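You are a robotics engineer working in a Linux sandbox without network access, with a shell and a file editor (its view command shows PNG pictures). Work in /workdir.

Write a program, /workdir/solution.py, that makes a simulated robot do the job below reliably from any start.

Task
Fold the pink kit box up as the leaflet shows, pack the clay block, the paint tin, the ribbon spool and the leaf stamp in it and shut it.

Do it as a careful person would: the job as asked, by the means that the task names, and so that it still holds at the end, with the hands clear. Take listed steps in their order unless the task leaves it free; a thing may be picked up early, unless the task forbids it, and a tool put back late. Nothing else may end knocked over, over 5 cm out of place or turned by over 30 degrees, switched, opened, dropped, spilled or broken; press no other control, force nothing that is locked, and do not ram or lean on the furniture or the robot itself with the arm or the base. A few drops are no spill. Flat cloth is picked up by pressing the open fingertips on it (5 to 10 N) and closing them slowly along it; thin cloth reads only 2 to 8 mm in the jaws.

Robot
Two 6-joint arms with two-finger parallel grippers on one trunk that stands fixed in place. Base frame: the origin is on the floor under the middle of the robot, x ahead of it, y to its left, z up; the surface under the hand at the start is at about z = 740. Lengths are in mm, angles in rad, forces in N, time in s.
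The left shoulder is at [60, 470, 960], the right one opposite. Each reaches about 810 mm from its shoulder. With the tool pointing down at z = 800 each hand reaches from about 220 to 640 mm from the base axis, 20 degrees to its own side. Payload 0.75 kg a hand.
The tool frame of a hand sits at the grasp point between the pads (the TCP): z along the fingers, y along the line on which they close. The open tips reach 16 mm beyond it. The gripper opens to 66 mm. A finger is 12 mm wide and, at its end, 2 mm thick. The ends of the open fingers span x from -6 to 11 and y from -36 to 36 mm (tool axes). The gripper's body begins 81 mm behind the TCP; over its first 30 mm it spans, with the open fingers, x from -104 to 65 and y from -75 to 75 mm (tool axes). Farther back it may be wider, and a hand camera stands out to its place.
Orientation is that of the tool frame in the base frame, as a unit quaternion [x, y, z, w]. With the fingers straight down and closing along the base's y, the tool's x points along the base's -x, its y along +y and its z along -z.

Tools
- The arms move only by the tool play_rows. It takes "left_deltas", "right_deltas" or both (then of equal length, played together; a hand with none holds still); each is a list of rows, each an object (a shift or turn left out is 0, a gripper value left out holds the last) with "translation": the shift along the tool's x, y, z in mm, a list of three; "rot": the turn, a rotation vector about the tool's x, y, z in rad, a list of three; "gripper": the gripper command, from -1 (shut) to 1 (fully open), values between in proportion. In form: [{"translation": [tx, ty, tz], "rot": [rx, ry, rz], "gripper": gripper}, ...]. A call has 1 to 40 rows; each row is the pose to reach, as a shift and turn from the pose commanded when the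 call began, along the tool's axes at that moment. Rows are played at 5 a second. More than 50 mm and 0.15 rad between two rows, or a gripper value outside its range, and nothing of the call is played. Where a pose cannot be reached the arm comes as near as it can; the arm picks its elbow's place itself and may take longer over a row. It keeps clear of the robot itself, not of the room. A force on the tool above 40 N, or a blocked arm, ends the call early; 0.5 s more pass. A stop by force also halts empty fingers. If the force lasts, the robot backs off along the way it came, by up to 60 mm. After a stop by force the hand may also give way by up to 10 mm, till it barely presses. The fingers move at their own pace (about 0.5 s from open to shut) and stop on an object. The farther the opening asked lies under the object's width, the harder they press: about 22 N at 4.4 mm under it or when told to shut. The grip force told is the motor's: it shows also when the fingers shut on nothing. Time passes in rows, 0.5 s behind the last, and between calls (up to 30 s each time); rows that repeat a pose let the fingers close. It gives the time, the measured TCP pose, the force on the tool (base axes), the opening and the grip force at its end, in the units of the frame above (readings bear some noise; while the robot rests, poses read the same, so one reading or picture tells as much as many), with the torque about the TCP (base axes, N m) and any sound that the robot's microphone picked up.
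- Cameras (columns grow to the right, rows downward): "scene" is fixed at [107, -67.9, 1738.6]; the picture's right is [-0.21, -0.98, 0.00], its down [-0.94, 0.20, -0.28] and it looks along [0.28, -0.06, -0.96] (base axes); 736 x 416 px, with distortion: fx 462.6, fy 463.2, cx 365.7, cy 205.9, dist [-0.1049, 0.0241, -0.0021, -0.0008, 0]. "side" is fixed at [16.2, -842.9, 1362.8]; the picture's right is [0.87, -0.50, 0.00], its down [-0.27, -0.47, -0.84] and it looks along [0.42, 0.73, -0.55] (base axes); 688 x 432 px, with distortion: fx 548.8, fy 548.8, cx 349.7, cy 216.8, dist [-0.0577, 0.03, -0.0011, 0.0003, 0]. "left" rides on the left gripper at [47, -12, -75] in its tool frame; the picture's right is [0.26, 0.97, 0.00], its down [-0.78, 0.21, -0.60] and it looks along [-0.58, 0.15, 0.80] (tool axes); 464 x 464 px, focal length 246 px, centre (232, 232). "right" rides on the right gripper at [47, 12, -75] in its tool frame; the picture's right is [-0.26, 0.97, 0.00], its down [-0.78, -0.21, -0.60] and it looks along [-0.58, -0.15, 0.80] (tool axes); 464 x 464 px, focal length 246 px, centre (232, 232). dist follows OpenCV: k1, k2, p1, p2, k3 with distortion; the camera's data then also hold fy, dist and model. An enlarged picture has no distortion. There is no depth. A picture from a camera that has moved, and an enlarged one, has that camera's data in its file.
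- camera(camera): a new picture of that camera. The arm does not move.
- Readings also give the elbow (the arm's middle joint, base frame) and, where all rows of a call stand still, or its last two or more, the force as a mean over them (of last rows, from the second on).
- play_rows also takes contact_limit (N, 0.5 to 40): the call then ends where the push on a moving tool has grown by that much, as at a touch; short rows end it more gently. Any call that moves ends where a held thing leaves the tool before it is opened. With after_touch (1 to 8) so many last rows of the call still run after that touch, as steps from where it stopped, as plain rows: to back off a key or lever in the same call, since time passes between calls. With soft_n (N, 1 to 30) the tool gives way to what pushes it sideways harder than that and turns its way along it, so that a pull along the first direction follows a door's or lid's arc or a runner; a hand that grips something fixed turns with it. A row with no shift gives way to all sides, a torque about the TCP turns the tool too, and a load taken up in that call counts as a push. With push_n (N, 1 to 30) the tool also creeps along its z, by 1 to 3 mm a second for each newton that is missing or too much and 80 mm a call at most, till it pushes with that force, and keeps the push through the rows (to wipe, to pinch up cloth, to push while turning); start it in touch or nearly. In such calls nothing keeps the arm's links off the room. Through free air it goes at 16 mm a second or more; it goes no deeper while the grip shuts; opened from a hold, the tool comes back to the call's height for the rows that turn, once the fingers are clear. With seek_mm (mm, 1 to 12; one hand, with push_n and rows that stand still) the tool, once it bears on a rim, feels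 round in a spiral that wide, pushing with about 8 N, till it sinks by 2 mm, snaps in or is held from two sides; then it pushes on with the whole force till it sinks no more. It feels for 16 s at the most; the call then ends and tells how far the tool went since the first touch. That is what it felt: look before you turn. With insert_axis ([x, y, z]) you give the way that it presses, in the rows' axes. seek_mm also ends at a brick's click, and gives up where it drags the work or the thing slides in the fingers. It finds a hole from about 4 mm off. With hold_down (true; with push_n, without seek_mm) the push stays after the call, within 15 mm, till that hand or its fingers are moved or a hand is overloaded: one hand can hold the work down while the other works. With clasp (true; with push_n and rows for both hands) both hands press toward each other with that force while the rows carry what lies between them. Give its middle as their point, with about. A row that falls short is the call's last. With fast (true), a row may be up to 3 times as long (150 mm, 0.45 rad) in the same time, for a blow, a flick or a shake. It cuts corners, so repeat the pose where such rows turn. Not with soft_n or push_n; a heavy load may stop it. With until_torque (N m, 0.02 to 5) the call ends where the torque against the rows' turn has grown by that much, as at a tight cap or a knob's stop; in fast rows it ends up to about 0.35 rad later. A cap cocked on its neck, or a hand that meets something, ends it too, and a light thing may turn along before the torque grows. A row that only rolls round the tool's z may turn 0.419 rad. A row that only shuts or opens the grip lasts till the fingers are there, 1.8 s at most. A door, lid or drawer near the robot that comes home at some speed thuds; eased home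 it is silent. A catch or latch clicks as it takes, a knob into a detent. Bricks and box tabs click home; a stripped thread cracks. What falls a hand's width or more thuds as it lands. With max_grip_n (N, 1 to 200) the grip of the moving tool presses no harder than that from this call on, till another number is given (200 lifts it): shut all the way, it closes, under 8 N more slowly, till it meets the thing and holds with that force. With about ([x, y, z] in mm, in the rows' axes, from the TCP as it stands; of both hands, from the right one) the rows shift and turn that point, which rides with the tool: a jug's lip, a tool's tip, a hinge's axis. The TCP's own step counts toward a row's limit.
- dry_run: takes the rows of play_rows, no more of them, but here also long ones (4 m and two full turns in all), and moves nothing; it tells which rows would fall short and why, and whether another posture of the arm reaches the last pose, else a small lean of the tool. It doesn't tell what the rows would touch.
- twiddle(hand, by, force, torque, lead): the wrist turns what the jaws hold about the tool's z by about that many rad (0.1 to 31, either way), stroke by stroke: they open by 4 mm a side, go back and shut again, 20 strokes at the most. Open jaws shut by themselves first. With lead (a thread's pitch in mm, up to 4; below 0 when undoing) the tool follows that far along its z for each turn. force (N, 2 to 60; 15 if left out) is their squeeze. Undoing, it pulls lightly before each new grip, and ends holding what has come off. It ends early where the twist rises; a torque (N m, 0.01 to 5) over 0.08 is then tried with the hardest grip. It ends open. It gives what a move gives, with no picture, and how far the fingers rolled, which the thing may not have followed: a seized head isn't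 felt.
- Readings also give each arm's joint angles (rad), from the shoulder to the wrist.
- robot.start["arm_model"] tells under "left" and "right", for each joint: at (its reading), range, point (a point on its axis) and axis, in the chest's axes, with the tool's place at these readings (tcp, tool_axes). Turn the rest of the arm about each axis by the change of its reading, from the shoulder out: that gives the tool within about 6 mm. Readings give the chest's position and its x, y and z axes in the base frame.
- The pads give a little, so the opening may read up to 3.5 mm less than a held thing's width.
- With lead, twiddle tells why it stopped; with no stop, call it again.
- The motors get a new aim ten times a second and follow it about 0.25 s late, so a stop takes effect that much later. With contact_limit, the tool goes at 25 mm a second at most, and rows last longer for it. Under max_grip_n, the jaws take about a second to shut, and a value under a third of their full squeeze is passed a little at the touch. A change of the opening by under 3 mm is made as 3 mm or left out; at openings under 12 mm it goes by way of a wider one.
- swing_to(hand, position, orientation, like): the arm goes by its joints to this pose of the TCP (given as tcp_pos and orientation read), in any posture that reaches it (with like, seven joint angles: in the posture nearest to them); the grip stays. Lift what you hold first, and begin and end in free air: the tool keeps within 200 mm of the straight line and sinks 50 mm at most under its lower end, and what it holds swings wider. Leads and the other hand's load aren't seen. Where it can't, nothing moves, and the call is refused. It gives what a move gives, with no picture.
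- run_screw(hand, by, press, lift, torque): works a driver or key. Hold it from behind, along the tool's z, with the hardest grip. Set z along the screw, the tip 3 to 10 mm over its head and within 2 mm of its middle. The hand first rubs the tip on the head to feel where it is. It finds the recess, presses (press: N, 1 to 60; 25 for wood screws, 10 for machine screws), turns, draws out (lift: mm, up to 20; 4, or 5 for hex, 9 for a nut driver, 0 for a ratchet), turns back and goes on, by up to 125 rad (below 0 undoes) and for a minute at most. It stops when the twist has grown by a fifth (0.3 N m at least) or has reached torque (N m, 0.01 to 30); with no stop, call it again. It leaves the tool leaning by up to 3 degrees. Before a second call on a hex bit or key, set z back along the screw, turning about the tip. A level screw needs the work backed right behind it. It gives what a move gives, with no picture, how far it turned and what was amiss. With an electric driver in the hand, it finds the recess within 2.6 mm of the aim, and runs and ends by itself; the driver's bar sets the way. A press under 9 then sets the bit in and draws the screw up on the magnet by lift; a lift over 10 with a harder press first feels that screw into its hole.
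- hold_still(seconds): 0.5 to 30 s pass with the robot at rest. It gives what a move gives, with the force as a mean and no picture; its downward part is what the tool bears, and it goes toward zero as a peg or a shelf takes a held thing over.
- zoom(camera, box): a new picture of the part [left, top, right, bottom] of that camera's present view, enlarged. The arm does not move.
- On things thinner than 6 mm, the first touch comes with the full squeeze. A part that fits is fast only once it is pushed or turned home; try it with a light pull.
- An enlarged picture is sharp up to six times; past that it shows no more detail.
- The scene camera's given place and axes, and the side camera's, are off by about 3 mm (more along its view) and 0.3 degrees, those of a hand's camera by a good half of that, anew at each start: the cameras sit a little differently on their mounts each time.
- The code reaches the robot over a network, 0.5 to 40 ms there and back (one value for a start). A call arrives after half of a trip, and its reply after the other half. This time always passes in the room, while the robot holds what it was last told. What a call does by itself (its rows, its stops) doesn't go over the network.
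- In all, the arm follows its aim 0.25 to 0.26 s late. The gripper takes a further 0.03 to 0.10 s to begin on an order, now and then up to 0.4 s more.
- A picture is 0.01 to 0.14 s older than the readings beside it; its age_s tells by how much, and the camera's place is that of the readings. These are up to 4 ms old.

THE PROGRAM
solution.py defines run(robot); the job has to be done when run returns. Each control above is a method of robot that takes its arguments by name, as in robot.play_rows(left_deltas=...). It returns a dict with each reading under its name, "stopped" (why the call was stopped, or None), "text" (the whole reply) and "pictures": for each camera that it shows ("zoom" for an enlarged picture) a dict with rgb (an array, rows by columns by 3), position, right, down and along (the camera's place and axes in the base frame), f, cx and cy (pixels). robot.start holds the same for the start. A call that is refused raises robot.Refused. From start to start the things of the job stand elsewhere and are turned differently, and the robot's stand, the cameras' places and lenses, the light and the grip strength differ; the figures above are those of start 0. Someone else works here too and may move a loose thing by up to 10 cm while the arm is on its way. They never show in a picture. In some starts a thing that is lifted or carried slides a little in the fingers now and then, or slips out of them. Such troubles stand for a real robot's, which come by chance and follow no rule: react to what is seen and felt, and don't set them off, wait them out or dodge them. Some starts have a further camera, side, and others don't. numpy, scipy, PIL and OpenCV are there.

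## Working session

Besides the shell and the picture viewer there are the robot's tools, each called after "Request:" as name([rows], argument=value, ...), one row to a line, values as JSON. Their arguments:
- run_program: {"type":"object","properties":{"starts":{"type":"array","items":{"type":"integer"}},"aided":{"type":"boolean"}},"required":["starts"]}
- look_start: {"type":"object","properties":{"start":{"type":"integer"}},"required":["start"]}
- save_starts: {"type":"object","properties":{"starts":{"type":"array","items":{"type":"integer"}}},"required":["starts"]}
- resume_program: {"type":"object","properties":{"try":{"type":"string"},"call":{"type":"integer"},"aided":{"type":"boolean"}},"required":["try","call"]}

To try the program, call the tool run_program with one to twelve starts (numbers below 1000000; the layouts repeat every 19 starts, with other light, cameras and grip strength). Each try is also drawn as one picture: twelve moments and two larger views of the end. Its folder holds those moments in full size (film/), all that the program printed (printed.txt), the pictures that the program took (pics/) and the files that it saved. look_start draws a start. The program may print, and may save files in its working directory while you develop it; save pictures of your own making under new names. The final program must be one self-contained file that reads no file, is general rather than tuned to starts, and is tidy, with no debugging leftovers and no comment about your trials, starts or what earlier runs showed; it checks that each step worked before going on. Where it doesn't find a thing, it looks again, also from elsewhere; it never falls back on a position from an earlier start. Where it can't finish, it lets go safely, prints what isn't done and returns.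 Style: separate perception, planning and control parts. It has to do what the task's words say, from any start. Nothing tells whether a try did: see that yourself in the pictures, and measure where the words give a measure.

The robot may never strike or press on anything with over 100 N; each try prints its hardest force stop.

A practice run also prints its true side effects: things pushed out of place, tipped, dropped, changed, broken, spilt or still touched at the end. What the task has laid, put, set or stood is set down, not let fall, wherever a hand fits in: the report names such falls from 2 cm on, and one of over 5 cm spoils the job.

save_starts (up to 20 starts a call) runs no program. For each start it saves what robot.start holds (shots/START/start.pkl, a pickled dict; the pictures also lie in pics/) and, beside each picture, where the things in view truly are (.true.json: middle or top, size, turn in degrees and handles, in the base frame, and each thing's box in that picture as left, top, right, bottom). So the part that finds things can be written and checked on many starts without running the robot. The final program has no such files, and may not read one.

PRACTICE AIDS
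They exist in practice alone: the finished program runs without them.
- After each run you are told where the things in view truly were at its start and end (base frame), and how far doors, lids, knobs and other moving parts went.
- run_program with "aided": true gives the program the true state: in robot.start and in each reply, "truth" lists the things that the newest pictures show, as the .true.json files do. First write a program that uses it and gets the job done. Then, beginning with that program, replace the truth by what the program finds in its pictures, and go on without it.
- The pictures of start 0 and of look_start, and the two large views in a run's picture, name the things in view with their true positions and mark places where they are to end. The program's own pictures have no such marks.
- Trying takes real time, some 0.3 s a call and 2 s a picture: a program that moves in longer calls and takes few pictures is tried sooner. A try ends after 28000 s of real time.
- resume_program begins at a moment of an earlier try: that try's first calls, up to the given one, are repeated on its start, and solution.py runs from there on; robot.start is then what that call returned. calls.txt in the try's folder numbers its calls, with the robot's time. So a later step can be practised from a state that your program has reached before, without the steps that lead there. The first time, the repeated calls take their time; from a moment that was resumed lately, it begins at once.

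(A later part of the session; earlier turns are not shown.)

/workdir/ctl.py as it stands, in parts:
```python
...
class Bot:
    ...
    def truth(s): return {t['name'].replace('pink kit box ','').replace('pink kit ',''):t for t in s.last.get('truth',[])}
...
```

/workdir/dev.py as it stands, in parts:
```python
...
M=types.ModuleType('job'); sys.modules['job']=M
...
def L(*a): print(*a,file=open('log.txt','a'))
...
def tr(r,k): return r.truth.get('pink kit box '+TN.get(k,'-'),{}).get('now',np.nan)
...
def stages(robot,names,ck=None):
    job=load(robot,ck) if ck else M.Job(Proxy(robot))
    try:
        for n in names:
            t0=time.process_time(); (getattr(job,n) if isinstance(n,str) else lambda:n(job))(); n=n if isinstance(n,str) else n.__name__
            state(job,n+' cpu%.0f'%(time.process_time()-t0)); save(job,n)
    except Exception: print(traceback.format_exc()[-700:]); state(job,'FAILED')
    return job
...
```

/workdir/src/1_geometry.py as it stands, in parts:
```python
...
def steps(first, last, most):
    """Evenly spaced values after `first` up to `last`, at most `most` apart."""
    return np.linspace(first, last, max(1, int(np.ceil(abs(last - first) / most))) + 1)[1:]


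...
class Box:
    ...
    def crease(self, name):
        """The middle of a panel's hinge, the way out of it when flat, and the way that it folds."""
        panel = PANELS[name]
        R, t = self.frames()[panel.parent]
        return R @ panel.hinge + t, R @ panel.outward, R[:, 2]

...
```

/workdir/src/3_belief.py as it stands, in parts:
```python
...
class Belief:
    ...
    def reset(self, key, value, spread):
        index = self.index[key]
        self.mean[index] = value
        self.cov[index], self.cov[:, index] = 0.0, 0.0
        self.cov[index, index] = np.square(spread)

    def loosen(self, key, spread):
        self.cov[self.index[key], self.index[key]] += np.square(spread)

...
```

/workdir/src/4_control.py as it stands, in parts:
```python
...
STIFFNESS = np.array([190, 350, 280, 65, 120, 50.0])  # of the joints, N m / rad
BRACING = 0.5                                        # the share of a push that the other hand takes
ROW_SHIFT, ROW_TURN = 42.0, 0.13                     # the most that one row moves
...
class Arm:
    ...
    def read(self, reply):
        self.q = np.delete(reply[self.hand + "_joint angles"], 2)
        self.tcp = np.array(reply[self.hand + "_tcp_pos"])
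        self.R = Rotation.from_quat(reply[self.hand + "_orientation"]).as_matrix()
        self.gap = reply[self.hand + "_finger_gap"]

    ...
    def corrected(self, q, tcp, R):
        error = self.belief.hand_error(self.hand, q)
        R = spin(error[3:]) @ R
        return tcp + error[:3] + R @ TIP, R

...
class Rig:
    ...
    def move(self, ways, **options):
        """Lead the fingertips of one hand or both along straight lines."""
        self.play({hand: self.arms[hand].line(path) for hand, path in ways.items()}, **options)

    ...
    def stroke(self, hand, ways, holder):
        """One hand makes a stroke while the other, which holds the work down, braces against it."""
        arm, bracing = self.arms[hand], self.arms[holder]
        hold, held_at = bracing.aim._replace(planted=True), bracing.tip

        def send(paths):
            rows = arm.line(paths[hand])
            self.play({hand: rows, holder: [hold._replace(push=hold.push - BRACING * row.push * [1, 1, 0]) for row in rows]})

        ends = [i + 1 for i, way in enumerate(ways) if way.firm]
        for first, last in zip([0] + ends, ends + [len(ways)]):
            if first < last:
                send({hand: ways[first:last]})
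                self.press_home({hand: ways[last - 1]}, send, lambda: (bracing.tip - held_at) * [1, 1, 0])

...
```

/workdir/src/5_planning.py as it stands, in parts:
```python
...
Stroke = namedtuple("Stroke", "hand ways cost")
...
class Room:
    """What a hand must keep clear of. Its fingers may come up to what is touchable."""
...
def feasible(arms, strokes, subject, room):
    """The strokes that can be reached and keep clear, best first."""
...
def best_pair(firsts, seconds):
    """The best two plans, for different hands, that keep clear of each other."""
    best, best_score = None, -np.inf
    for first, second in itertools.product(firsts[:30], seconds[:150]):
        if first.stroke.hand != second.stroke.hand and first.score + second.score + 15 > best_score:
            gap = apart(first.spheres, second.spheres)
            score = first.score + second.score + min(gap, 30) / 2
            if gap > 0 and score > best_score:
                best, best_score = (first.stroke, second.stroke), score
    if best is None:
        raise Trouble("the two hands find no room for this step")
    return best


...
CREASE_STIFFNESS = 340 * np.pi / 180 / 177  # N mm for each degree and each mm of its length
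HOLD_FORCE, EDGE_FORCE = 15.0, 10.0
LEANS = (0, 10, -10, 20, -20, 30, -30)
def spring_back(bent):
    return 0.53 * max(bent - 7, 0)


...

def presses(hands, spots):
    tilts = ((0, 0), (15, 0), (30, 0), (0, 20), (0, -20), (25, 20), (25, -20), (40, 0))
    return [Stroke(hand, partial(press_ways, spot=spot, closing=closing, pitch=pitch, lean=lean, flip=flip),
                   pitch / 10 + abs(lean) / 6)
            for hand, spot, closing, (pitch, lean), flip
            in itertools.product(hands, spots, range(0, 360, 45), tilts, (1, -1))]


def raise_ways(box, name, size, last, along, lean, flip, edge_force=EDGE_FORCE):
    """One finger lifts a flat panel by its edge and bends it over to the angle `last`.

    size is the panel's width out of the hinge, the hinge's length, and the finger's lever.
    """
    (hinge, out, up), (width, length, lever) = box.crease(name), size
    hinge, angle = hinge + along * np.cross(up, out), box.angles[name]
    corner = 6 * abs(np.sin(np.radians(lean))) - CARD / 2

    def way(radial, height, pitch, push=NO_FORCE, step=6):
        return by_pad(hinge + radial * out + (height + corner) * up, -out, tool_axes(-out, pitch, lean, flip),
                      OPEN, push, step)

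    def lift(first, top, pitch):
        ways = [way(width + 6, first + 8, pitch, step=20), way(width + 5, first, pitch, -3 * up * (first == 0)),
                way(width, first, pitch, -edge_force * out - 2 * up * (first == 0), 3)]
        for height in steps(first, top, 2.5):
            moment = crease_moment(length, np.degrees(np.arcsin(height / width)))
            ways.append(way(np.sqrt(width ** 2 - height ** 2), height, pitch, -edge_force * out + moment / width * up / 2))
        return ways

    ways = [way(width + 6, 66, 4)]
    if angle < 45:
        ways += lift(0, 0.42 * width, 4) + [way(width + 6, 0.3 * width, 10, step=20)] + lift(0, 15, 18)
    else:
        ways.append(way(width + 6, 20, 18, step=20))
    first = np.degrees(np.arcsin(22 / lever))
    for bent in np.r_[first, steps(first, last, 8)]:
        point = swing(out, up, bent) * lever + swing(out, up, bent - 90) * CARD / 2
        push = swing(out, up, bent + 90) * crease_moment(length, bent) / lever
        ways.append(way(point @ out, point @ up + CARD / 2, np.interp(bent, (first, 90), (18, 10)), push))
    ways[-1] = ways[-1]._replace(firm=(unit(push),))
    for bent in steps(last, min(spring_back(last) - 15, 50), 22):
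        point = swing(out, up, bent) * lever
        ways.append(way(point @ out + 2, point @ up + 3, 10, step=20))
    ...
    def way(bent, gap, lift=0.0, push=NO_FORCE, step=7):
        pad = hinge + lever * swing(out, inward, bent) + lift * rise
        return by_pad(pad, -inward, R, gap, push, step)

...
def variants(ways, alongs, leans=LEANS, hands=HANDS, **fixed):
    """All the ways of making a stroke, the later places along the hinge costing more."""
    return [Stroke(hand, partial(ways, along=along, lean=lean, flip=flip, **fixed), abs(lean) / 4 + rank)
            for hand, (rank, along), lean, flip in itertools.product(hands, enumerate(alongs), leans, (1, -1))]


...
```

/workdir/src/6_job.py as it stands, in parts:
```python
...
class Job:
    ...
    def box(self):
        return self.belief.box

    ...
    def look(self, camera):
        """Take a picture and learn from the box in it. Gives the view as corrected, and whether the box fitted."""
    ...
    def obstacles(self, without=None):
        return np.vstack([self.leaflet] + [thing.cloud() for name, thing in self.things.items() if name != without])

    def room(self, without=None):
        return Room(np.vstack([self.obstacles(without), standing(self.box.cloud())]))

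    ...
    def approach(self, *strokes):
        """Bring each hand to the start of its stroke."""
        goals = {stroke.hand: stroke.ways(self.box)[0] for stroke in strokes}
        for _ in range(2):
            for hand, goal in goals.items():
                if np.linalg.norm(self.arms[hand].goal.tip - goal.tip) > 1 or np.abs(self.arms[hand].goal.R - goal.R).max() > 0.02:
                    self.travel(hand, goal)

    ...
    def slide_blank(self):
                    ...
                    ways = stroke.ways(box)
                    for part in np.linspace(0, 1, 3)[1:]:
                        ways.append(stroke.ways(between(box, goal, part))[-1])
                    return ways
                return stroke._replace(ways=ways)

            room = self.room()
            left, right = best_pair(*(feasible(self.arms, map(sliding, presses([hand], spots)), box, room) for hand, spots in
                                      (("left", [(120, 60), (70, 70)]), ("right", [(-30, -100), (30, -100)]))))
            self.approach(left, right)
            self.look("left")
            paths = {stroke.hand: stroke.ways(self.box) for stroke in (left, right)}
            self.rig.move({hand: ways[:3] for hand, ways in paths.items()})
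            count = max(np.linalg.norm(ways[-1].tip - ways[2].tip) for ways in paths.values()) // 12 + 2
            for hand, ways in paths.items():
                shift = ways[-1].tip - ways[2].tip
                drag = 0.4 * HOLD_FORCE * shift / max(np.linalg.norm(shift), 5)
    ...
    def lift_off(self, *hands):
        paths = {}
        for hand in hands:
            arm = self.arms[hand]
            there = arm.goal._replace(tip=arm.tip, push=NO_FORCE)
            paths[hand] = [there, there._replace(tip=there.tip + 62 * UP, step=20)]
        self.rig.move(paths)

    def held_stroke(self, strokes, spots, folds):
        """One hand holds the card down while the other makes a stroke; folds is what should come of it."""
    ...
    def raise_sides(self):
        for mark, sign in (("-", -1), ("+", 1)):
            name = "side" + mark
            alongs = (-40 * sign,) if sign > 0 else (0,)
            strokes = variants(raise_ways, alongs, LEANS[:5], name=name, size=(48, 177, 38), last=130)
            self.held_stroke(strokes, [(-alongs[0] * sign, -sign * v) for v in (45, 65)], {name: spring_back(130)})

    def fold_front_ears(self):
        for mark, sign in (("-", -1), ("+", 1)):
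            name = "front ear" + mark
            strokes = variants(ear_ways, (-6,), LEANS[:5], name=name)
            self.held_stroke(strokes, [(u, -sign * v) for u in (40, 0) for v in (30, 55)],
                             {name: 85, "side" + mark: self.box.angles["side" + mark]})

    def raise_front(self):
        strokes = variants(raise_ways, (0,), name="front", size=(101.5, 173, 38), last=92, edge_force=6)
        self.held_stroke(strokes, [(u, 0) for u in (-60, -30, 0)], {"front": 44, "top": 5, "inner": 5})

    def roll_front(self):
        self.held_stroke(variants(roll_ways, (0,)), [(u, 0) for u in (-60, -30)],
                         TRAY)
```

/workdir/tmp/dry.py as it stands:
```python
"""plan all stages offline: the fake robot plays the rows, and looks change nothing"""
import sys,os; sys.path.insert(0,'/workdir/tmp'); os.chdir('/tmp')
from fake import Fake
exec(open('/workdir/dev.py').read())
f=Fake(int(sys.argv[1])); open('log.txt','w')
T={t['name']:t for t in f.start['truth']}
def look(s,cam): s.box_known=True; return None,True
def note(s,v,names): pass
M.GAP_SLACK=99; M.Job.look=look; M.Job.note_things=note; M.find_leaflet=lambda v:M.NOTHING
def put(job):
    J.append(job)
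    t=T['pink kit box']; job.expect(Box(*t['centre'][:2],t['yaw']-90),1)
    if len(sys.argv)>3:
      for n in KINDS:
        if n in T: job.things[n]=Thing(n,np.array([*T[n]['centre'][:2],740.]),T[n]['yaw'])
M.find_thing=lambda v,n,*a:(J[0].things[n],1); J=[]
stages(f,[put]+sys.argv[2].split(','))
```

View /workdir/start0/pics/000_scene.png

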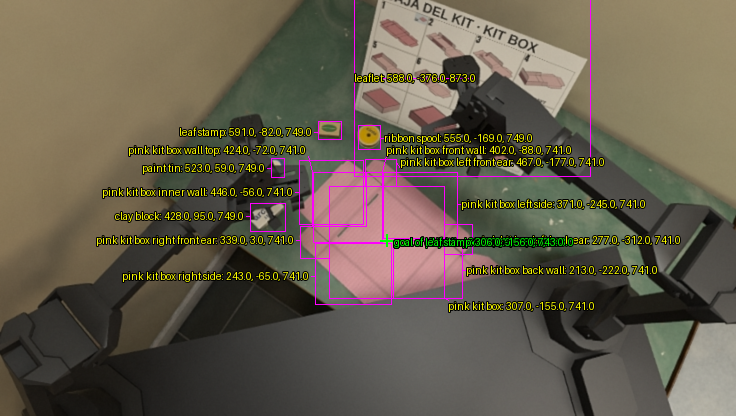

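```bash
cd /workdir && python3 - <<'E'
p='src/5_planning.py'; s=open(p).read()
a=s.index("    def lift(first, top, pitch):"); b=s.index("    first = np.degrees(np.arcsin(22 / lever))")
s=s[:a]+'''    def lift(top, last_pitch):
        ways = [way(width + 6, 8, 4, step=20), way(width + 5, 0, 4, -PLANT_FORCE * up)]
        ways += [way(width, 0, 4, -edge_force * out - share * PLANT_FORCE * up, 3) for share in (1, 0.5, 0)]
        return ways + [way(np.sqrt(width ** 2 - height ** 2), height, np.interp(height, (5, top), (4, last_pitch)),
                           -edge_force * out + 1.5 * up) for height in steps(0, top, 2.5)]

    ways = [way(width + 6, 66, 4)]
    if angle < 45:
        ways += lift(0.45 * width, 4) + [way(width + 6, 0.3 * width, 4, step=20)] + lift(15, 18)
    else:
        ways.append(way(width + 6, 20, 18, step=20))
'''+s[b:]
s=s.replace("HOLD_FORCE, EDGE_FORCE = 15.0, 10.0","HOLD_FORCE, EDGE_FORCE, PLANT_FORCE = 15.0, 10.0, 6.0")
open(p,'w').write(s)
p='src/4_control.py'; s=open(p).read()
s=s.replace("BRACING = 0.5   ","BRACING = 0.3   ")
open(p,'w').write(s)
E
cat > solution.py <<'E'
exec(open('/workdir/dev.py').read())
def run(robot):
    stages(robot,['raise_sides','fold_front_ears','raise_front','roll_front'],'/workdir/runs/022_start5/ck_slide_blank.pkl')
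E
```

```text
(no output)
```

Request:
resume_program(try="022_start5", call=57, aided=true)

```text
start 5: the program ran to its end; ended at 169 s after 23 calls; force stops 0; side effects: none; picture: runs/024_start5/film.png
truly, at the start (base frame, mm): pink kit box middle [331.0, -135.0, 741.0], turned 140.0 degrees; clay block middle [491.0, 110.0, 749.0], turned -37.0 degrees; pink kit box inside top [330.0, -136.0, 743.0], turned 140.0 degrees; paint tin middle [553.0, 53.0, 749.0], turned -134.0 degrees; ribbon spool middle [524.0, -193.0, 749.0], turned -118.0 degrees; leaf stamp middle [597.0, -105.0, 749.0], turned -106.0 degrees; pink kit box right front ear middle [323.0, 27.0, 741.0], turned to -0.0 degrees (shut 90.0, open 0.0); pink kit box inner wall middle [441.0, -5.0, 741.0], turned to 0.0 degrees (shut 90.0, open 0.0); pink kit box wall top middle [423.0, -26.0, 741.0], turned to -0.0 degrees (shut 90.0, open 0.0); pink kit box front wall middle [406.0, -46.0, 741.0], turned to -0.0 degrees (shut 90.0, open 0.0); pink kit box right side middle [246.0, -63.0, 741.0], turned to 0.0 degrees (shut 90.0, open 0.0); leaflet middle [489.0, -474.0, 873.0], turned -128.0 degrees; pink kit box left back ear middle [340.0, -294.0, 741.0], turned to 0.0 degrees (shut 90.0, open 0.0); pink kit box left side middle [415.0, -206.0, 741.0], turned to 0.0 degrees (shut 90.0, open 0.0); pink kit box left front ear middle [491.0, -117.0, 741.0], turned to -0.0 degrees (shut 90.0, open 0.0); pink kit box back wall middle [256.0, -223.0, 741.0], turned to -0.0 degrees (shut 90.0, open 0.0)
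truly, at the end (base frame, mm): pink kit box middle [377.0, -94.0, 741.0], turned 138.0 degrees; clay block middle [521.0, 253.0, 749.0], turned -95.0 degrees; pink kit box inside top [376.0, -95.0, 743.0], turned 138.0 degrees; paint tin middle [592.0, 183.0, 749.0], turned -103.0 degrees; ribbon spool middle [524.0, -193.0, 749.0], turned -118.0 degrees; leaf stamp middle [597.0, -105.0, 749.0], turned -106.0 degrees; pink kit box left side middle [459.0, -168.0, 746.0], turned to 10.6 degrees (shut 90.0, open 0.0); pink kit box right side middle [295.0, -20.0, 743.0], turned to 3.8 degrees (shut 90.0, open 0.0); pink kit box right front ear middle [373.0, 67.0, 743.0], turned to -0.1 degrees (shut 90.0, open 0.0); pink kit box left front ear middle [537.0, -80.0, 746.0], turned to -0.1 degrees (shut 90.0, open 0.0); pink kit box front wall middle [454.0, -8.0, 742.0], turned to 0.7 degrees (shut 90.0, open 0.0); pink kit box wall top middle [473.0, 13.0, 742.0], turned to 0.5 degrees (shut 90.0, open 0.0); pink kit box left back ear middle [382.0, -253.0, 746.0], turned to 0.1 degrees (shut 90.0, open 0.0); pink kit box inner wall middle [491.0, 33.0, 743.0], turned to -0.0 degrees (shut 90.0, open 0.0); pink kit box back wall middle [300.0, -180.0, 742.0], turned to 0.0 degrees (shut 90.0, open 0.0); pink kit box right back ear middle [218.0, -106.0, 743.0], turned to -0.0 degrees (shut 90.0, open 0.0)
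truly, parts that move: pink kit box right front ear turns from 90 (shut) to 0 (open) degrees: -0 at the start, -0.1 to 0.1 on the way, -0.1 at the end; pink kit box inner wall turns from 90 (shut) to 0 (open) degrees: 0 at the start, 0 to 0 on the way, -0 at the end; pink kit box wall top turns from 90 (shut) to 0 (open) degrees: -0 at the start, -0 to 0.6 on the way, 0.5 at the end; pink kit box front wall turns from 90 (shut) to 0 (open) degrees: -0 at the start, -0 to 1 on the way, 0.7 at the end; pink kit box right side turns from 90 (shut) to 0 (open) degrees: 0 at the start, 0 to 14.1 on the way, 3.8 at the end; pink kit box left back ear turns from 90 (shut) to 0 (open) degrees: 0 at the start, 0 to 0.2 on the way, 0.1 at the end; pink kit box left side turns from 90 (shut) to 0 (open) degrees: 0 at the start, 0 to 17.1 on the way, 10.6 at the end; pink kit box left front ear turns from 90 (shut) to 0 (open) degrees: -0 at the start, -0.1 to 0.1 on the way, -0.1 at the end
raise_sides cpu3 #80 t=169 box [203.2 329.2] 47.9 err [-0.5  5.  -0.1] side+=27/4 side-=31/11
Traceback (most recent call last):
  File "<string>", line 60, in stages
  File "ALL", line 1380, in fold_front_ears
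  File "ALL", line 1357, in held_stroke
  File "<string>", line 45, in b
  File "ALL", line 918, in best_pair
job.Trouble: the two hands find no room for this step

FAILED #80 t=169 box [203.2 329.2] 47.9 err [-0.5  5.  -0.1] side+=27/4 side-=31/11
```

```bash
cd /workdir && cat runs/024_start5/log.txt | cut -c1-260; cat runs/024_start5/calls.txt | tail -25 | cut -c1-200
```

```text
plans 6 112
pair ('right', {'along': 0, 'lean': 0, 'flip': 1, 'name': 'side-', 'size': (48, 177, 38), 'last': 130}) ('left', {'spot': (0, 65), 'closing': 225, 'pitch': 40, 'lean': 0, 'flip': -1})
#58 left n=12 tip [203.4 253.2] z63.6 miss [ 0.9  0.4 -1.2] gap 0.0 
#59 right n=12 tip [202.3 423.3] z67.8 miss [-2.4  0.6 -0.5] gap 66.0 
look right 646 0.99 [-0.3  0.3 -0.5] [-0.2  0.  -0. ] [ 0.3 -0.2  0. ]
#61 left n=7 tip [203.7 249.3] z1.9 miss [-1.9  3.5 -0.9] gap 0.0 
#63 right n=50 tip [198.7 336.3] z31.6 miss [-12.    5.7  -5.6] gap 66.0 left n=50 tip [203.4 249.3] z1.8 miss [-2.2  3.2 -1. ] gap 0.0 side-=11
#64 right n=3 tip [203.5 346.9] z35.5 miss [-1.1  1.6 -1.6] gap 66.0 left n=3 tip [203.1 249.8] z1.8 miss [-2.   2.7 -1. ] gap 0.0 side-=11
#65 right n=2 tip [204.9 349.7] z37.0 miss [ 1.9  0.6 -0.1] gap 66.0 left n=2 tip [203.1 249.8] z1.8 miss [-2.   2.7 -1. ] gap 0.0 side-=11
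#66 right n=7 tip [203.3 402.8] z69.1 miss [ 0.5 -0.8  0.8] gap 66.0 left n=7 tip [203.1 249.9] z1.9 miss [-1.9  2.7 -0.9] gap 0.0 side-=11
#67 left n=7 tip [201.7 245.6] z58.9 miss [-4.1  2.  -4.9] gap 0.0 side-=11
look right 619 0.87 [-0.1  0.  -0.5] [-0.1  0.  -0. ] [  1.6   0.3   0.4 -33.8]
look scene 344 0.97 [0.1 0.1 0.1] [-0. -0.  0.] [-0.6 -0.7 -0.  -0. ]
plans 16 175
pair ('left', {'along': -40, 'lean': -10, 'flip': -1, 'name': 'side+', 'size': (48, 177, 38), 'last': 130}) ('right', {'spot': (40, -65), 'closing': 0, 'pitch': 25, 'lean': 20, 'flip': 1})
#70 right n=15 tip [243.8 384.4] z64.1 miss [ 0.2 -0.9 -2.6] gap 0.0 side-=11
#71 left n=12 tip [242.2 211.4] z68.7 miss [ 0.5 -0.1 -0.7] gap 66.0 side-=11
look left 604 0.9 [-0.1 -0.1 -1. ] [-0.   0.1  0. ] [ 0.2  0.6 -0.1 -0.5]
#73 right n=7 tip [241.7 384.5] z6.0 miss [-1.4 -3.   1.3] gap 0.0 side-=11
#75 left n=50 tip [249.6 289.4] z33.1 miss [ 5.5  3.  -5. ] gap 66.0 right n=50 tip [243.6 395.1] z6.0 miss [ 7.5 -9.2  1.3] gap 0.0 side-=11 side+=4
#76 left n=2 tip [249.5 291.3] z32.0 miss [ 6.7  1.6 -6.2] gap 66.0 right n=2 tip [243.7 395.1] z6.0 miss [ 7.5 -9.1  1.3] gap 0.0 side-=11 side+=4
#77 left n=9 tip [244.5 234.6] z68.1 miss [ 1.1  1.1 -1.3] gap 66.0 right n=9 tip [243.8 394.9] z6.1 miss [ 7.4 -8.9  1.4] gap 0.0 side-=11 side+=4
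#78 right n=7 tip [242.4 396.9] z67.1 miss [ 0.5 -2.4 -1. ] gap 0.0 side-=11 side+=4
look left 531 0.72 [-0.3  0.5 -0.3] [-0.  0. -0.] [  6.7  -7.2   2.2 -37.6   0.3]
look scene 291 0.76 [-0.   0.1 -0.2] [0. 0. 0.] [ 0.  -0.6  0.  -0.7 -0.6]
plans 0 0
56 116.0 s play_rows
57 116.0 s camera
58 119.8 s play_rows
59 122.7 s play_rows
60 122.8 s camera
61 124.9 s play_rows
62 133.5 s play_rows
63 136.1 s play_rows
64 137.2 s play_rows
65 138.2 s play_rows
66 140.2 s play_rows
67 142.1 s play_rows
68 142.2 s camera
69 142.3 s camera
70 147.1 s play_rows
71 150.1 s play_rows
72 150.1 s camera
73 152.2 s play_rows
74 160.9 s play_rows
75 163.5 s play_rows
76 164.4 s play_rows
77 166.8 s play_rows
78 168.8 s play_rows
79 168.8 s camera
80 169.0 s camera
```

```bash
cd /workdir && cat > solution.py <<'E'
exec(open('/workdir/dev.py').read())
def steps_log(job):
    r=job.rig.robot
    for mark,sign,along in (('-',-1,0),('+',1,-40)):
        name='side'+mark; job.look('scene')
        strokes=variants(raise_ways,(along,),LEANS[:3],name=name,size=(48,177,38),last=130)
        w,h=best_pair(feasible(job.arms,strokes,job.box,Room(job.obstacles())),feasible(job.arms,presses(HANDS,[(-along*sign,-sign*v) for v in(45,65)]),job.box,job.room()))
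        job.approach(h,w); job.look(w.hand); A=job.arms[w.hand]; H=job.arms[h.hand]; box=job.box
        hinge,out,up=box.crease(name); c0=np.array(r.truth['pink kit box']['centre'])
        job.rig.move({h.hand:h.ways(box)}); h0=H.tip
        def pad(tip,R): p=tip+R[:,1]*np.sign(R[:,1]@out)*33; return np.array([(p-hinge)@out,p[2]-740])
        for i,way in enumerate(w.ways(box)[:34]):
            job.rig.stroke(w.hand,[way._replace(firm=())],h.hand)
            tip,R=A.corrected(A.q,A.tcp,A.R); a=tr(r,name)
            L('S',i,'cmd',pad(way.tip,way.R),'push',np.array([way.push@out,way.push[2]]),'is',pad(tip,R),'ang %.1f edge %.1f %.1f'%(a,48*np.cos(np.radians(a)),48*np.sin(np.radians(a))),'H %.1f %.1f'%((H.tip-h0)@out,(H.tip-h0)[2]),'box %.0f'%((r.truth['pink kit box']['centre']-c0)@out))
        job.rig.stroke(w.hand,w.ways(box)[-2:],h.hand); job.lift_off(h.hand); job.belief.loosen('box',[4,4,2]); job.belief.reset(name,tr(r,name),.2); job.look(w.hand)
def run(robot):
    stages(robot,[steps_log],'/workdir/runs/022_start5/ck_slide_blank.pkl')
E
```

```text
(no output)
```

Request:
resume_program(try="022_start5", call=57, aided=true)

```text
start 5: the program ran to its end; ended at 201 s after 81 calls; force stops 1, the hardest at 40 N; side effects: kit box is still touched; kit box right side is still touched; picture: runs/025_start5/film.png
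truly, at the start (base frame, mm): pink kit box middle [331.0, -135.0, 741.0], turned 140.0 degrees; clay block middle [491.0, 110.0, 749.0], turned -37.0 degrees; pink kit box inside top [330.0, -136.0, 743.0], turned 140.0 degrees; paint tin middle [553.0, 53.0, 749.0], turned -134.0 degrees; ribbon spool middle [524.0, -193.0, 749.0], turned -118.0 degrees; leaf stamp middle [597.0, -105.0, 749.0], turned -106.0 degrees; pink kit box right front ear middle [323.0, 27.0, 741.0], turned to -0.0 degrees (shut 90.0, open 0.0); pink kit box inner wall middle [441.0, -5.0, 741.0], turned to 0.0 degrees (shut 90.0, open 0.0); pink kit box wall top middle [423.0, -26.0, 741.0], turned to -0.0 degrees (shut 90.0, open 0.0); pink kit box front wall middle [406.0, -46.0, 741.0], turned to -0.0 degrees (shut 90.0, open 0.0); pink kit box right side middle [246.0, -63.0, 741.0], turned to 0.0 degrees (shut 90.0, open 0.0); leaflet middle [489.0, -474.0, 873.0], turned -128.0 degrees; pink kit box left back ear middle [340.0, -294.0, 741.0], turned to 0.0 degrees (shut 90.0, open 0.0); pink kit box left side middle [415.0, -206.0, 741.0], turned to 0.0 degrees (shut 90.0, open 0.0); pink kit box left front ear middle [491.0, -117.0, 741.0], turned to -0.0 degrees (shut 90.0, open 0.0); pink kit box back wall middle [256.0, -223.0, 741.0], turned to -0.0 degrees (shut 90.0, open 0.0)
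truly, at the end (base frame, mm): pink kit box middle [352.0, -69.0, 741.0], turned 136.0 degrees; clay block middle [521.0, 253.0, 749.0], turned -95.0 degrees; pink kit box inside top [351.0, -70.0, 743.0], turned 136.0 degrees; paint tin middle [592.0, 183.0, 749.0], turned -103.0 degrees; ribbon spool middle [524.0, -193.0, 749.0], turned -118.0 degrees; leaf stamp middle [597.0, -105.0, 749.0], turned -106.0 degrees; pink kit box right side middle [285.0, -4.0, 765.0], turned to 73.4 degrees (shut 90.0, open 0.0); pink kit box right front ear middle [367.0, 80.0, 765.0], turned to 0.2 degrees (shut 90.0, open 0.0); pink kit box front wall middle [433.0, 14.0, 742.0], turned to 0.2 degrees (shut 90.0, open 0.0); pink kit box wall top middle [452.0, 34.0, 742.0], turned to 0.5 degrees (shut 90.0, open 0.0); pink kit box left side middle [432.0, -146.0, 742.0], turned to 0.7 degrees (shut 90.0, open 0.0); pink kit box back wall middle [272.0, -152.0, 741.0], turned to 0.0 degrees (shut 90.0, open 0.0); pink kit box inner wall middle [471.0, 53.0, 742.0], turned to -0.0 degrees (shut 90.0, open 0.0); pink kit box right back ear middle [205.0, -87.0, 764.0], turned to 0.2 degrees (shut 90.0, open 0.0); pink kit box left front ear middle [513.0, -61.0, 742.0], turned to 0.2 degrees (shut 90.0, open 0.0); pink kit box left back ear middle [352.0, -228.0, 742.0], turned to 0.6 degrees (shut 90.0, open 0.0)
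truly, parts that move: pink kit box right front ear turns from 90 (shut) to 0 (open) degrees: -0 at the start, -0 to 0.2 on the way, 0.2 at the end; pink kit box inner wall turns from 90 (shut) to 0 (open) degrees: 0 at the start, 0 to 0 on the way, -0 at the end; pink kit box wall top turns from 90 (shut) to 0 (open) degrees: -0 at the start, -0 to 0.6 on the way, 0.5 at the end; pink kit box front wall turns from 90 (shut) to 0 (open) degrees: -0 at the start, -0 to 0.2 on the way, 0.2 at the end; pink kit box right side turns from 90 (shut) to 0 (open) degrees: 0 at the start, 0 to 78 on the way, 73.4 at the end; pink kit box left back ear turns from 90 (shut) to 0 (open) degrees: 0 at the start, 0 to 0.6 on the way, 0.6 at the end; pink kit box left side turns from 90 (shut) to 0 (open) degrees: 0 at the start, 0 to 4.5 on the way, 0.7 at the end; pink kit box left front ear turns from 90 (shut) to 0 (open) degrees: -0 at the start, -0 to 0.2 on the way, 0.2 at the end
Traceback (most recent call last):
  File "<string>", line 60, in stages
  File "<string>", line 60, in <lambda>
  File "solution.py", line 13, in steps_log
    job.rig.stroke(w.hand,[way._replace(firm=())],h.hand)
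    ~~~~~~~~~~~~~~^^^^^^^^^^^^^^^^^^^^^^^^^^^^^^^^^^^^^^^
  File "ALL", line 818, in stroke
  File "ALL", line 813, in send
  File "<string>", line 40, in p
  File "ALL", line 787, in play
job.Trouble: a move ended early: stopped in row 1 (left hand): the force on the tool passed its limit at 40 N (the readings are from after the stop) (hand on the other arm); the commanded pose is now the measured one

FAILED #138 t=201 box [205.4 298.5] 46.5 err [4.3 3.2 0.5] side+=0/74
```

```bash
cd /workdir && grep -E '^(S|pair)' runs/025_start5/log.txt | cut -c1-200
```

```text
S 0 cmd [54. 66.] push [0. 0.] is [51.8 65.5] ang 0.0 edge 48.0 0.0 H 0.1 0.0 box 0
S 1 cmd [54.  8.] push [0. 0.] is [51.7  7.5] ang 0.0 edge 48.0 0.0 H 0.1 -0.0 box 0
S 2 cmd [53.  0.] push [ 0. -6.] is [52.   1.9] ang 0.0 edge 48.0 0.0 H 0.2 0.0 box 0
S 3 cmd [48.  0.] push [-10.  -6.] is [51.9  1.8] ang 0.0 edge 48.0 0.0 H 0.1 -0.1 box 0
S 4 cmd [48.  0.] push [-10.  -3.] is [49.   2.4] ang 0.9 edge 48.0 0.8 H 0.4 0.0 box 1
S 5 cmd [48.  0.] push [-10.  -0.] is [49.1  4. ] ang 2.7 edge 47.9 2.3 H 1.5 0.2 box 1
S 6 cmd [47.9  2.4] push [-10.    1.5] is [49.   4.3] ang 3.0 edge 47.9 2.5 H 1.7 0.1 box 0
S 7 cmd [47.8  4.8] push [-10.    1.5] is [49.   5.5] ang 3.9 edge 47.9 3.3 H 3.1 0.5 box 0
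S 8 cmd [47.5  7.2] push [-10.    1.5] is [48.4  6.8] ang 4.0 edge 47.9 3.3 H 4.8 0.4 box 0
S 9 cmd [47.   9.6] push [-10.    1.5] is [46.1 10.1] ang 4.4 edge 47.9 3.7 H 7.9 1.1 box -3
S 10 cmd [46.5 12. ] push [-10.    1.5] is [43.3 12.8] ang 4.5 edge 47.9 3.8 H 10.0 1.7 box -5
S 11 cmd [45.8 14.4] push [-10.    1.5] is [38.3 13.9] ang 4.3 edge 47.9 3.6 H 12.8 1.9 box -10
S 12 cmd [45.  16.8] push [-10.    1.5] is [27.4 16.2] ang 0.7 edge 48.0 0.6 H 17.6 1.6 box -13
S 13 cmd [44.  19.2] push [-10.    1.5] is [27.2 20.3] ang 0.7 edge 48.0 0.6 H 20.2 2.9 box -13
S 14 cmd [42.9 21.6] push [-10.    1.5] is [26.1 22.7] ang 0.7 edge 48.0 0.6 H 23.5 4.9 box -13
S 15 cmd [54.  14.4] push [0. 0.] is [56.  14.2] ang 0.7 edge 48.0 0.6 H 26.2 6.4 box -13
S 16 cmd [54.  8.] push [0. 0.] is [56.3  9.1] ang 0.7 edge 48.0 0.6 H 26.2 6.4 box -13
S 17 cmd [53.  0.] push [ 0. -6.] is [56.   1.6] ang 0.7 edge 48.0 0.6 H 26.3 6.4 box -13
S 18 cmd [48.  0.] push [-10.  -6.] is [52.8  1.9] ang 0.7 edge 48.0 0.6 H 26.5 6.4 box -13
S 19 cmd [48.  0.] push [-10.  -3.] is [29.5  2.1] ang 0.6 edge 48.0 0.5 H 28.5 8.1 box -20
S 20 cmd [48.  0.] push [-10.  -0.] is [29.6  4.1] ang 0.6 edge 48.0 0.5 H 32.2 10.1 box -20
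S 21 cmd [47.9  2.5] push [-10.    1.5] is [29.4  4.5] ang 0.6 edge 48.0 0.5 H 34.7 10.8 box -20
S 22 cmd [47.7  5. ] push [-10.    1.5] is [29.   6.7] ang 0.6 edge 48.0 0.5 H 37.0 12.5 box -20
S 23 cmd [47.4  7.5] push [-10.    1.5] is [29.4  7.7] ang 0.6 edge 48.0 0.5 H 39.7 13.9 box -20
S 24 cmd [46.9 10. ] push [-10.    1.5] is [29.  12.2] ang 0.6 edge 48.0 0.5 H 42.6 16.0 box -20
S 25 cmd [46.3 12.5] push [-10.    1.5] is [28.8 13.5] ang 0.6 edge 48.0 0.5 H 47.0 18.2 box -20
S 26 cmd [45.6 15. ] push [-10.    1.5] is [27.8 16.3] ang 0.6 edge 48.0 0.5 H 49.8 20.4 box -20
S 27 cmd [31.8 22.3] push [-1.8  2.6] is [29.5 23.1] ang 0.6 edge 48.0 0.5 H 50.5 21.2 box -20
S 28 cmd [28.6 26.4] push [-2.6  2.7] is [24.9 27.9] ang 0.6 edge 48.0 0.5 H 50.8 21.5 box -20
S 29 cmd [24.9 30.1] push [-3.4  2.7] is [20.  31.5] ang 0.6 edge 48.0 0.5 H 52.4 22.3 box -20
S 30 cmd [20.8 33.3] push [-4.2  2.5] is [14.4 33.6] ang 0.6 edge 48.0 0.5 H 52.7 22.9 box -20
S 31 cmd [16.2 35.8] push [-5.1  2.2] is [ 8.  36.4] ang 0.6 edge 48.0 0.5 H 54.4 23.9 box -20
S 32 cmd [11.3 37.7] push [-5.9  1.6] is [ 1.8 37.2] ang 0.6 edge 48.0 0.5 H 56.3 25.2 box -20
S 33 cmd [ 6.2 38.9] push [-6.6  0.8] is [-4.1 38.6] ang 0.6 edge 48.0 0.5 H 57.0 25.5 box -20
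S 0 cmd [54. 66.] push [0. 0.] is [56.1 66.2] ang 1.3 edge 48.0 1.1 H 0.1 0.0 box 1
S 1 cmd [54.  8.] push [0. 0.] is [55.   7.6] ang 1.3 edge 48.0 1.1 H 0.1 -0.1 box 1
S 2 cmd [53.  0.] push [ 0. -6.] is [55.3 -1.2] ang 1.3 edge 48.0 1.1 H 0.0 -0.1 box 1
S 3 cmd [48.  0.] push [-10.  -6.] is [46.5 -1.1] ang 1.1 edge 48.0 0.9 H -0.2 -0.1 box -0
S 4 cmd [48.  0.] push [-10.  -3.] is [46.4 -1. ] ang 1.1 edge 48.0 0.9 H -0.3 -0.1 box -0
S 5 cmd [48.  0.] push [-10.  -0.] is [46.2 -0.8] ang 1.4 edge 48.0 1.2 H -0.4 -0.0 box -0
S 6 cmd [47.9  2.4] push [-10.    1.5] is [46.3 -0.5] ang 1.8 edge 48.0 1.5 H -0.4 -0.0 box -0
S 7 cmd [47.8  4.8] push [-10.    1.5] is [46.5  0.9] ang 3.7 edge 47.9 3.1 H -0.3 -0.0 box -0
S 8 cmd [47.5  7.2] push [-10.    1.5] is [45.8  3.4] ang 6.6 edge 47.7 5.5 H 3.9 0.2 box -0
S 9 cmd [47.   9.6] push [-10.    1.5] is [45.7  5. ] ang 8.5 edge 47.5 7.1 H 12.4 0.3 box -0
S 10 cmd [46.5 12. ] push [-10.    1.5] is [45.7  7.3] ang 11.0 edge 47.1 9.2 H 17.5 0.2 box -0
S 11 cmd [45.8 14.4] push [-10.    1.5] is [45.6  9. ] ang 12.9 edge 46.8 10.7 H 22.0 0.4 box -0
S 12 cmd [45.  16.8] push [-10.    1.5] is [45. 11.] ang 16.0 edge 46.1 13.2 H 25.6 0.4 box -0
S 13 cmd [44.  19.2] push [-10.    1.5] is [44.  13.2] ang 18.5 edge 45.5 15.2 H 34.6 0.3 box -1
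S 14 cmd [42.9 21.6] push [-10.    1.5] is [42.3 17.5] ang 23.9 edge 43.9 19.4 H 38.2 0.2 box -1
S 15 cmd [54.  14.4] push [0. 0.] is [54.6 13.8] ang 6.2 edge 47.7 5.2 H 47.3 0.1 box 6
S 16 cmd [54.  8.] push [0. 0.] is [55.   8.3] ang 6.2 edge 47.7 5.2 H 47.4 0.1 box 6
S 17 cmd [53.  0.] push [ 0. -6.] is [57.7 -1.2] ang 6.2 edge 47.7 5.2 H 47.6 -0.0 box 6
S 18 cmd [48.  0.] push [-10.  -6.] is [52.4 -1. ] ang 6.1 edge 47.7 5.1 H 49.0 -0.1 box 6
S 19 cmd [48.  0.] push [-10.  -3.] is [51.9 -1. ] ang 6.3 edge 47.7 5.3 H 49.8 0.1 box 6
S 20 cmd [48.  0.] push [-10.  -0.] is [50.9 -0.4] ang 6.9 edge 47.7 5.8 H 53.0 0.3 box 5
S 21 cmd [47.9  2.5] push [-10.    1.5] is [50.6  0.1] ang 7.7 edge 47.6 6.4 H 59.4 0.3 box 5
S 22 cmd [47.7  5. ] push [-10.    1.5] is [50.2  1.7] ang 9.4 edge 47.4 7.8 H 66.3 0.5 box 4
S 23 cmd [47.4  7.5] push [-10.    1.5] is [49.3  4.2] ang 12.6 edge 46.8 10.5 H 69.6 0.1 box 4
S 24 cmd [46.9 10. ] push [-10.    1.5] is [48.2  6.4] ang 15.4 edge 46.3 12.7 H 71.1 -0.0 box 4
S 25 cmd [46.3 12.5] push [-10.    1.5] is [47.1  8.7] ang 18.2 edge 45.6 15.0 H 80.0 0.6 box 4
S 26 cmd [45.6 15. ] push [-10.    1.5] is [45.5 11.7] ang 22.0 edge 44.5 18.0 H 89.8 0.5 box 4
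S 27 cmd [31.8 22.3] push [-1.8  2.6] is [42.1 18.2] ang 30.6 edge 41.3 24.4 H 91.0 -0.0 box 4
S 28 cmd [28.6 26.4] push [-2.6  2.7] is [33.1 26.3] ang 47.8 edge 32.2 35.6 H 91.1 -0.0 box 4
S 29 cmd [24.9 30.1] push [-3.4  2.7] is [25.3 31.9] ang 59.6 edge 24.3 41.4 H 91.3 0.0 box 4
S 30 cmd [20.8 33.3] push [-4.2  2.5] is [19.8 35.3] ang 68.8 edge 17.4 44.8 H 93.0 0.1 box 5
S 31 cmd [16.2 35.8] push [-5.1  2.2] is [15.7 37.2] ang 76.5 edge 11.2 46.7 H 94.7 0.4 box 6
S 32 cmd [11.3 37.7] push [-5.9  1.6] is [16.  38.3] ang 78.0 edge 10.0 47.0 H 94.7 0.2 box 6
```

```bash
cd /workdir && python3 - <<'E'
p='src/4_control.py'; s=open(p).read()
s=s.replace("hold, held_at = bracing.aim._replace(planted=True), bracing.tip","hold, held_at = bracing.aim._replace(push=bracing.aim.push * UP, planted=True), bracing.tip")
open(p,'w').write(s)
p='src/5_planning.py'; s=open(p).read()
a=s.index("def presses(hands, spots):"); b=s.index("def raise_ways")
s=s[:a]+'''def presses(hands, spots):
    """All the ways of pressing on one of the spots, which are (u, v, cost)."""
    tilts = ((0, 0), (15, 0), (30, 0), (0, 20), (0, -20), (25, 20), (25, -20), (40, 0))
    return [Stroke(hand, partial(press_ways, spot=spot, closing=closing, pitch=pitch, lean=lean, flip=flip),
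                   cost + pitch / 10 + abs(lean) / 6)
            for hand, (*spot, cost), closing, (pitch, lean), flip
            in itertools.product(hands, spots, range(0, 360, 45), tilts, (1, -1))]


def holding_spots(panel, lifted, us, vs):
    """Spots on a panel, costing the more the easier a lift at the point `lifted` would tip the panel up."""
    edges = np.array([PANELS[panel].outline.min(0), PANELS[panel].outline.max(0)])
    leverage = {spot: np.min(np.abs(edges - spot) / np.abs(edges - lifted)) for spot in itertools.product(us, vs)}
    return [(*spot, 40 * max(0.4 - share, 0)) for spot, share in leverage.items() if share > 0.2]


'''+s[b:]
s=s.replace("itertools.product(firsts[:30], seconds[:150])","itertools.product(firsts[:30], seconds[:400])")
open(p,'w').write(s)
p='src/6_job.py'; s=open(p).read()
s=s.replace('''(("left", [(120, 60), (70, 70)]), ("right", [(-30, -100), (30, -100)]))''','''(("left", [(120, 60, 0), (70, 70, 0)]), ("right", [(-30, -100, 0), (30, -100, 0)]))''')
s=s.replace('''self.held_stroke(strokes, [(-alongs[0] * sign, -sign * v) for v in (45, 65)], {name: spring_back(130)})''','''spots = holding_spots("base", (-alongs[0] * sign, 134 * sign), (-50, 0, 50), (0, -15 * sign, -30 * sign))
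            self.held_stroke(strokes, spots, {name: spring_back(130)})''')
s=s.replace("[(u, -sign * v) for u in (40, 0) for v in (30, 55)]","[(u, -sign * v, 0) for u in (40, 0) for v in (30, 55)]").replace("[(u, 0) for u in (-60, -30, 0)]",'holding_spots("base", (140, 0), (-35, -15, 5, 25), (-40, 0, 40))').replace("[(u, 0) for u in (-60, -30)]","[(u, 0, 0) for u in (-60, -30)]")
open(p,'w').write(s)
E
cat > solution.py <<'E'
exec(open('/workdir/dev.py').read())
def steps_log(job):
    r=job.rig.robot
    for mark,sign,along in (('-',-1,0),('+',1,-40)):
        name='side'+mark; job.look('scene')
        strokes=variants(raise_ways,(along,),LEANS[:3],name=name,size=(48,177,38),last=130)
        spots = holding_spots("base", (-along * sign, 134 * sign), (-50, 0, 50), (0, -15 * sign, -30 * sign))
        w,h=M.best_pair(feasible(job.arms,strokes,job.box,Room(job.obstacles())),feasible(job.arms,presses(HANDS,spots),job.box,job.room()))
        job.approach(h,w); job.look(w.hand); A=job.arms[w.hand]; H=job.arms[h.hand]; box=job.box
        hinge,out,up=box.crease(name); c0=np.array(r.truth['pink kit box']['centre'])
        job.rig.move({h.hand:h.ways(box)}); h0=H.tip
        def pad(tip,R): p=tip+R[:,1]*np.sign(R[:,1]@out)*33; return np.array([(p-hinge)@out,p[2]-740])
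        for i,way in enumerate(w.ways(box)):
            job.rig.stroke(w.hand,[way],h.hand)
            tip,R=A.corrected(A.q,A.tcp,A.R); a=tr(r,name); c=r.truth['pink kit box']['centre']
            L('S',i,'cmd',pad(way.tip,way.R),'push',np.array([way.push@out,way.push[2]]),'is',pad(tip,R),'p%.1f'%np.degrees(np.arcsin(-R[:,2]@out)),'ang %.1f edge %.1f %.1f'%(a,48*np.cos(np.radians(a)),48*np.sin(np.radians(a))),'H %.1f %.1f'%((H.tip-h0)@out,(H.tip-h0)[2]),'box %.0f z%.0f'%((c-c0)@out,c[2]-741))
        job.lift_off(h.hand); job.belief.loosen('box',[4,4,2]); job.belief.reset(name,tr(r,name),.2); job.look(w.hand)
def run(robot):
    stages(robot,[steps_log],'/workdir/runs/022_start5/ck_slide_blank.pkl')
E
python3 tmp/dry.py 5 slide_blank,raise_sides 2>&1 | tail -5; grep -E 'plans|pair' /tmp/log.txt
```

```text
put cpu0 #0 t=0 box [138.6 329.5] 50.0 err [0. 0. 0.] 
slide_blank cpu2 #10 t=27 box [210. 315.] 45.0 err [40.2 60.8 -5. ] 
raise_sides cpu5 #26 t=76 box [210. 315.] 45.0 err [40.2 60.8 -5. ] side+=65/0 side-=65/0
plans 114 184
pair ('left', None) ('right', None)
plans 6 325
pair ('right', {'along': 0, 'lean': -10, 'flip': 1, 'name': 'side-', 'size': (48, 177, 38), 'last': 130}) ('left', {'spot': [50, 30], 'closing': 225, 'pitch': 40, 'lean': 0, 'flip': -1})
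plans 16 856
pair ('left', {'along': -40, 'lean': 0, 'flip': -1, 'name': 'side+', 'size': (48, 177, 38), 'last': 130}) ('right', {'spot': [-50, -30], 'closing': 135, 'pitch': 0, 'lean': -20, 'flip': -1})
```

Request:
resume_program(try="022_start5", call=57, aided=true)

```text
start 5: the program ran to its end; ended at 224 s after 109 calls; force stops 0; side effects: none; picture: runs/026_start5/film.png
truly, at the start (base frame, mm): pink kit box middle [331.0, -135.0, 741.0], turned 140.0 degrees; clay block middle [491.0, 110.0, 749.0], turned -37.0 degrees; pink kit box inside top [330.0, -136.0, 743.0], turned 140.0 degrees; paint tin middle [553.0, 53.0, 749.0], turned -134.0 degrees; ribbon spool middle [524.0, -193.0, 749.0], turned -118.0 degrees; leaf stamp middle [597.0, -105.0, 749.0], turned -106.0 degrees; pink kit box right front ear middle [323.0, 27.0, 741.0], turned to -0.0 degrees (shut 90.0, open 0.0); pink kit box inner wall middle [441.0, -5.0, 741.0], turned to 0.0 degrees (shut 90.0, open 0.0); pink kit box wall top middle [423.0, -26.0, 741.0], turned to -0.0 degrees (shut 90.0, open 0.0); pink kit box front wall middle [406.0, -46.0, 741.0], turned to -0.0 degrees (shut 90.0, open 0.0); pink kit box right side middle [246.0, -63.0, 741.0], turned to 0.0 degrees (shut 90.0, open 0.0); leaflet middle [489.0, -474.0, 873.0], turned -128.0 degrees; pink kit box left back ear middle [340.0, -294.0, 741.0], turned to 0.0 degrees (shut 90.0, open 0.0); pink kit box left side middle [415.0, -206.0, 741.0], turned to 0.0 degrees (shut 90.0, open 0.0); pink kit box left front ear middle [491.0, -117.0, 741.0], turned to -0.0 degrees (shut 90.0, open 0.0); pink kit box back wall middle [256.0, -223.0, 741.0], turned to -0.0 degrees (shut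 90.0, open 0.0)
truly, at the end (base frame, mm): pink kit box middle [372.0, -86.0, 741.0], turned 133.0 degrees; clay block middle [521.0, 253.0, 749.0], turned -95.0 degrees; pink kit box inside top [371.0, -87.0, 743.0], turned 133.0 degrees; paint tin middle [592.0, 183.0, 749.0], turned -103.0 degrees; ribbon spool middle [524.0, -193.0, 749.0], turned -118.0 degrees; leaf stamp middle [597.0, -105.0, 749.0], turned -106.0 degrees; pink kit box right side middle [297.0, -6.0, 742.0], turned to 0.5 degrees (shut 90.0, open 0.0); pink kit box back wall middle [288.0, -166.0, 742.0], turned to 0.1 degrees (shut 90.0, open 0.0); pink kit box right front ear middle [382.0, 75.0, 742.0], turned to 0.0 degrees (shut 90.0, open 0.0); pink kit box left back ear middle [364.0, -246.0, 742.0], turned to 0.2 degrees (shut 90.0, open 0.0); pink kit box left side middle [448.0, -167.0, 742.0], turned to 0.1 degrees (shut 90.0, open 0.0); pink kit box front wall middle [457.0, -7.0, 742.0], turned to 0.0 degrees (shut 90.0, open 0.0); pink kit box right back ear middle [213.0, -85.0, 742.0], turned to 0.2 degrees (shut 90.0, open 0.0); pink kit box wall top middle [477.0, 12.0, 742.0], turned to 0.6 degrees (shut 90.0, open 0.0); pink kit box lid middle [207.0, -241.0, 742.0], turned to -0.1 degrees (shut 90.0, open 0.0); pink kit box inner wall middle [496.0, 30.0, 742.0], turned to -0.0 degrees (shut 90.0, open 0.0)
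truly, parts that move: pink kit box right front ear turns from 90 (shut) to 0 (open) degrees: -0 at the start, -0 to -0 on the way, 0 at the end; pink kit box inner wall turns from 90 (shut) to 0 (open) degrees: 0 at the start, 0 to 0 on the way, -0 at the end; pink kit box wall top turns from 90 (shut) to 0 (open) degrees: -0 at the start, -0 to 0.6 on the way, 0.6 at the end; pink kit box front wall turns from 90 (shut) to 0 (open) degrees: -0 at the start, -0 to -0 on the way, 0 at the end; pink kit box right side turns from 90 (shut) to 0 (open) degrees: 0 at the start, 0 to 7.2 on the way, 0.5 at the end; pink kit box left back ear turns from 90 (shut) to 0 (open) degrees: 0 at the start, 0 to 0.2 on the way, 0.2 at the end; pink kit box left side turns from 90 (shut) to 0 (open) degrees: 0 at the start, 0 to 14.4 on the way, 0.1 at the end; pink kit box left front ear turns from 90 (shut) to 0 (open) degrees: -0 at the start, -0 to 0.1 on the way, 0.1 at the end
steps_log cpu11 #166 t=224 box [201.9 321.6] 43.1 err [-1.8  1.4  0.1]
```

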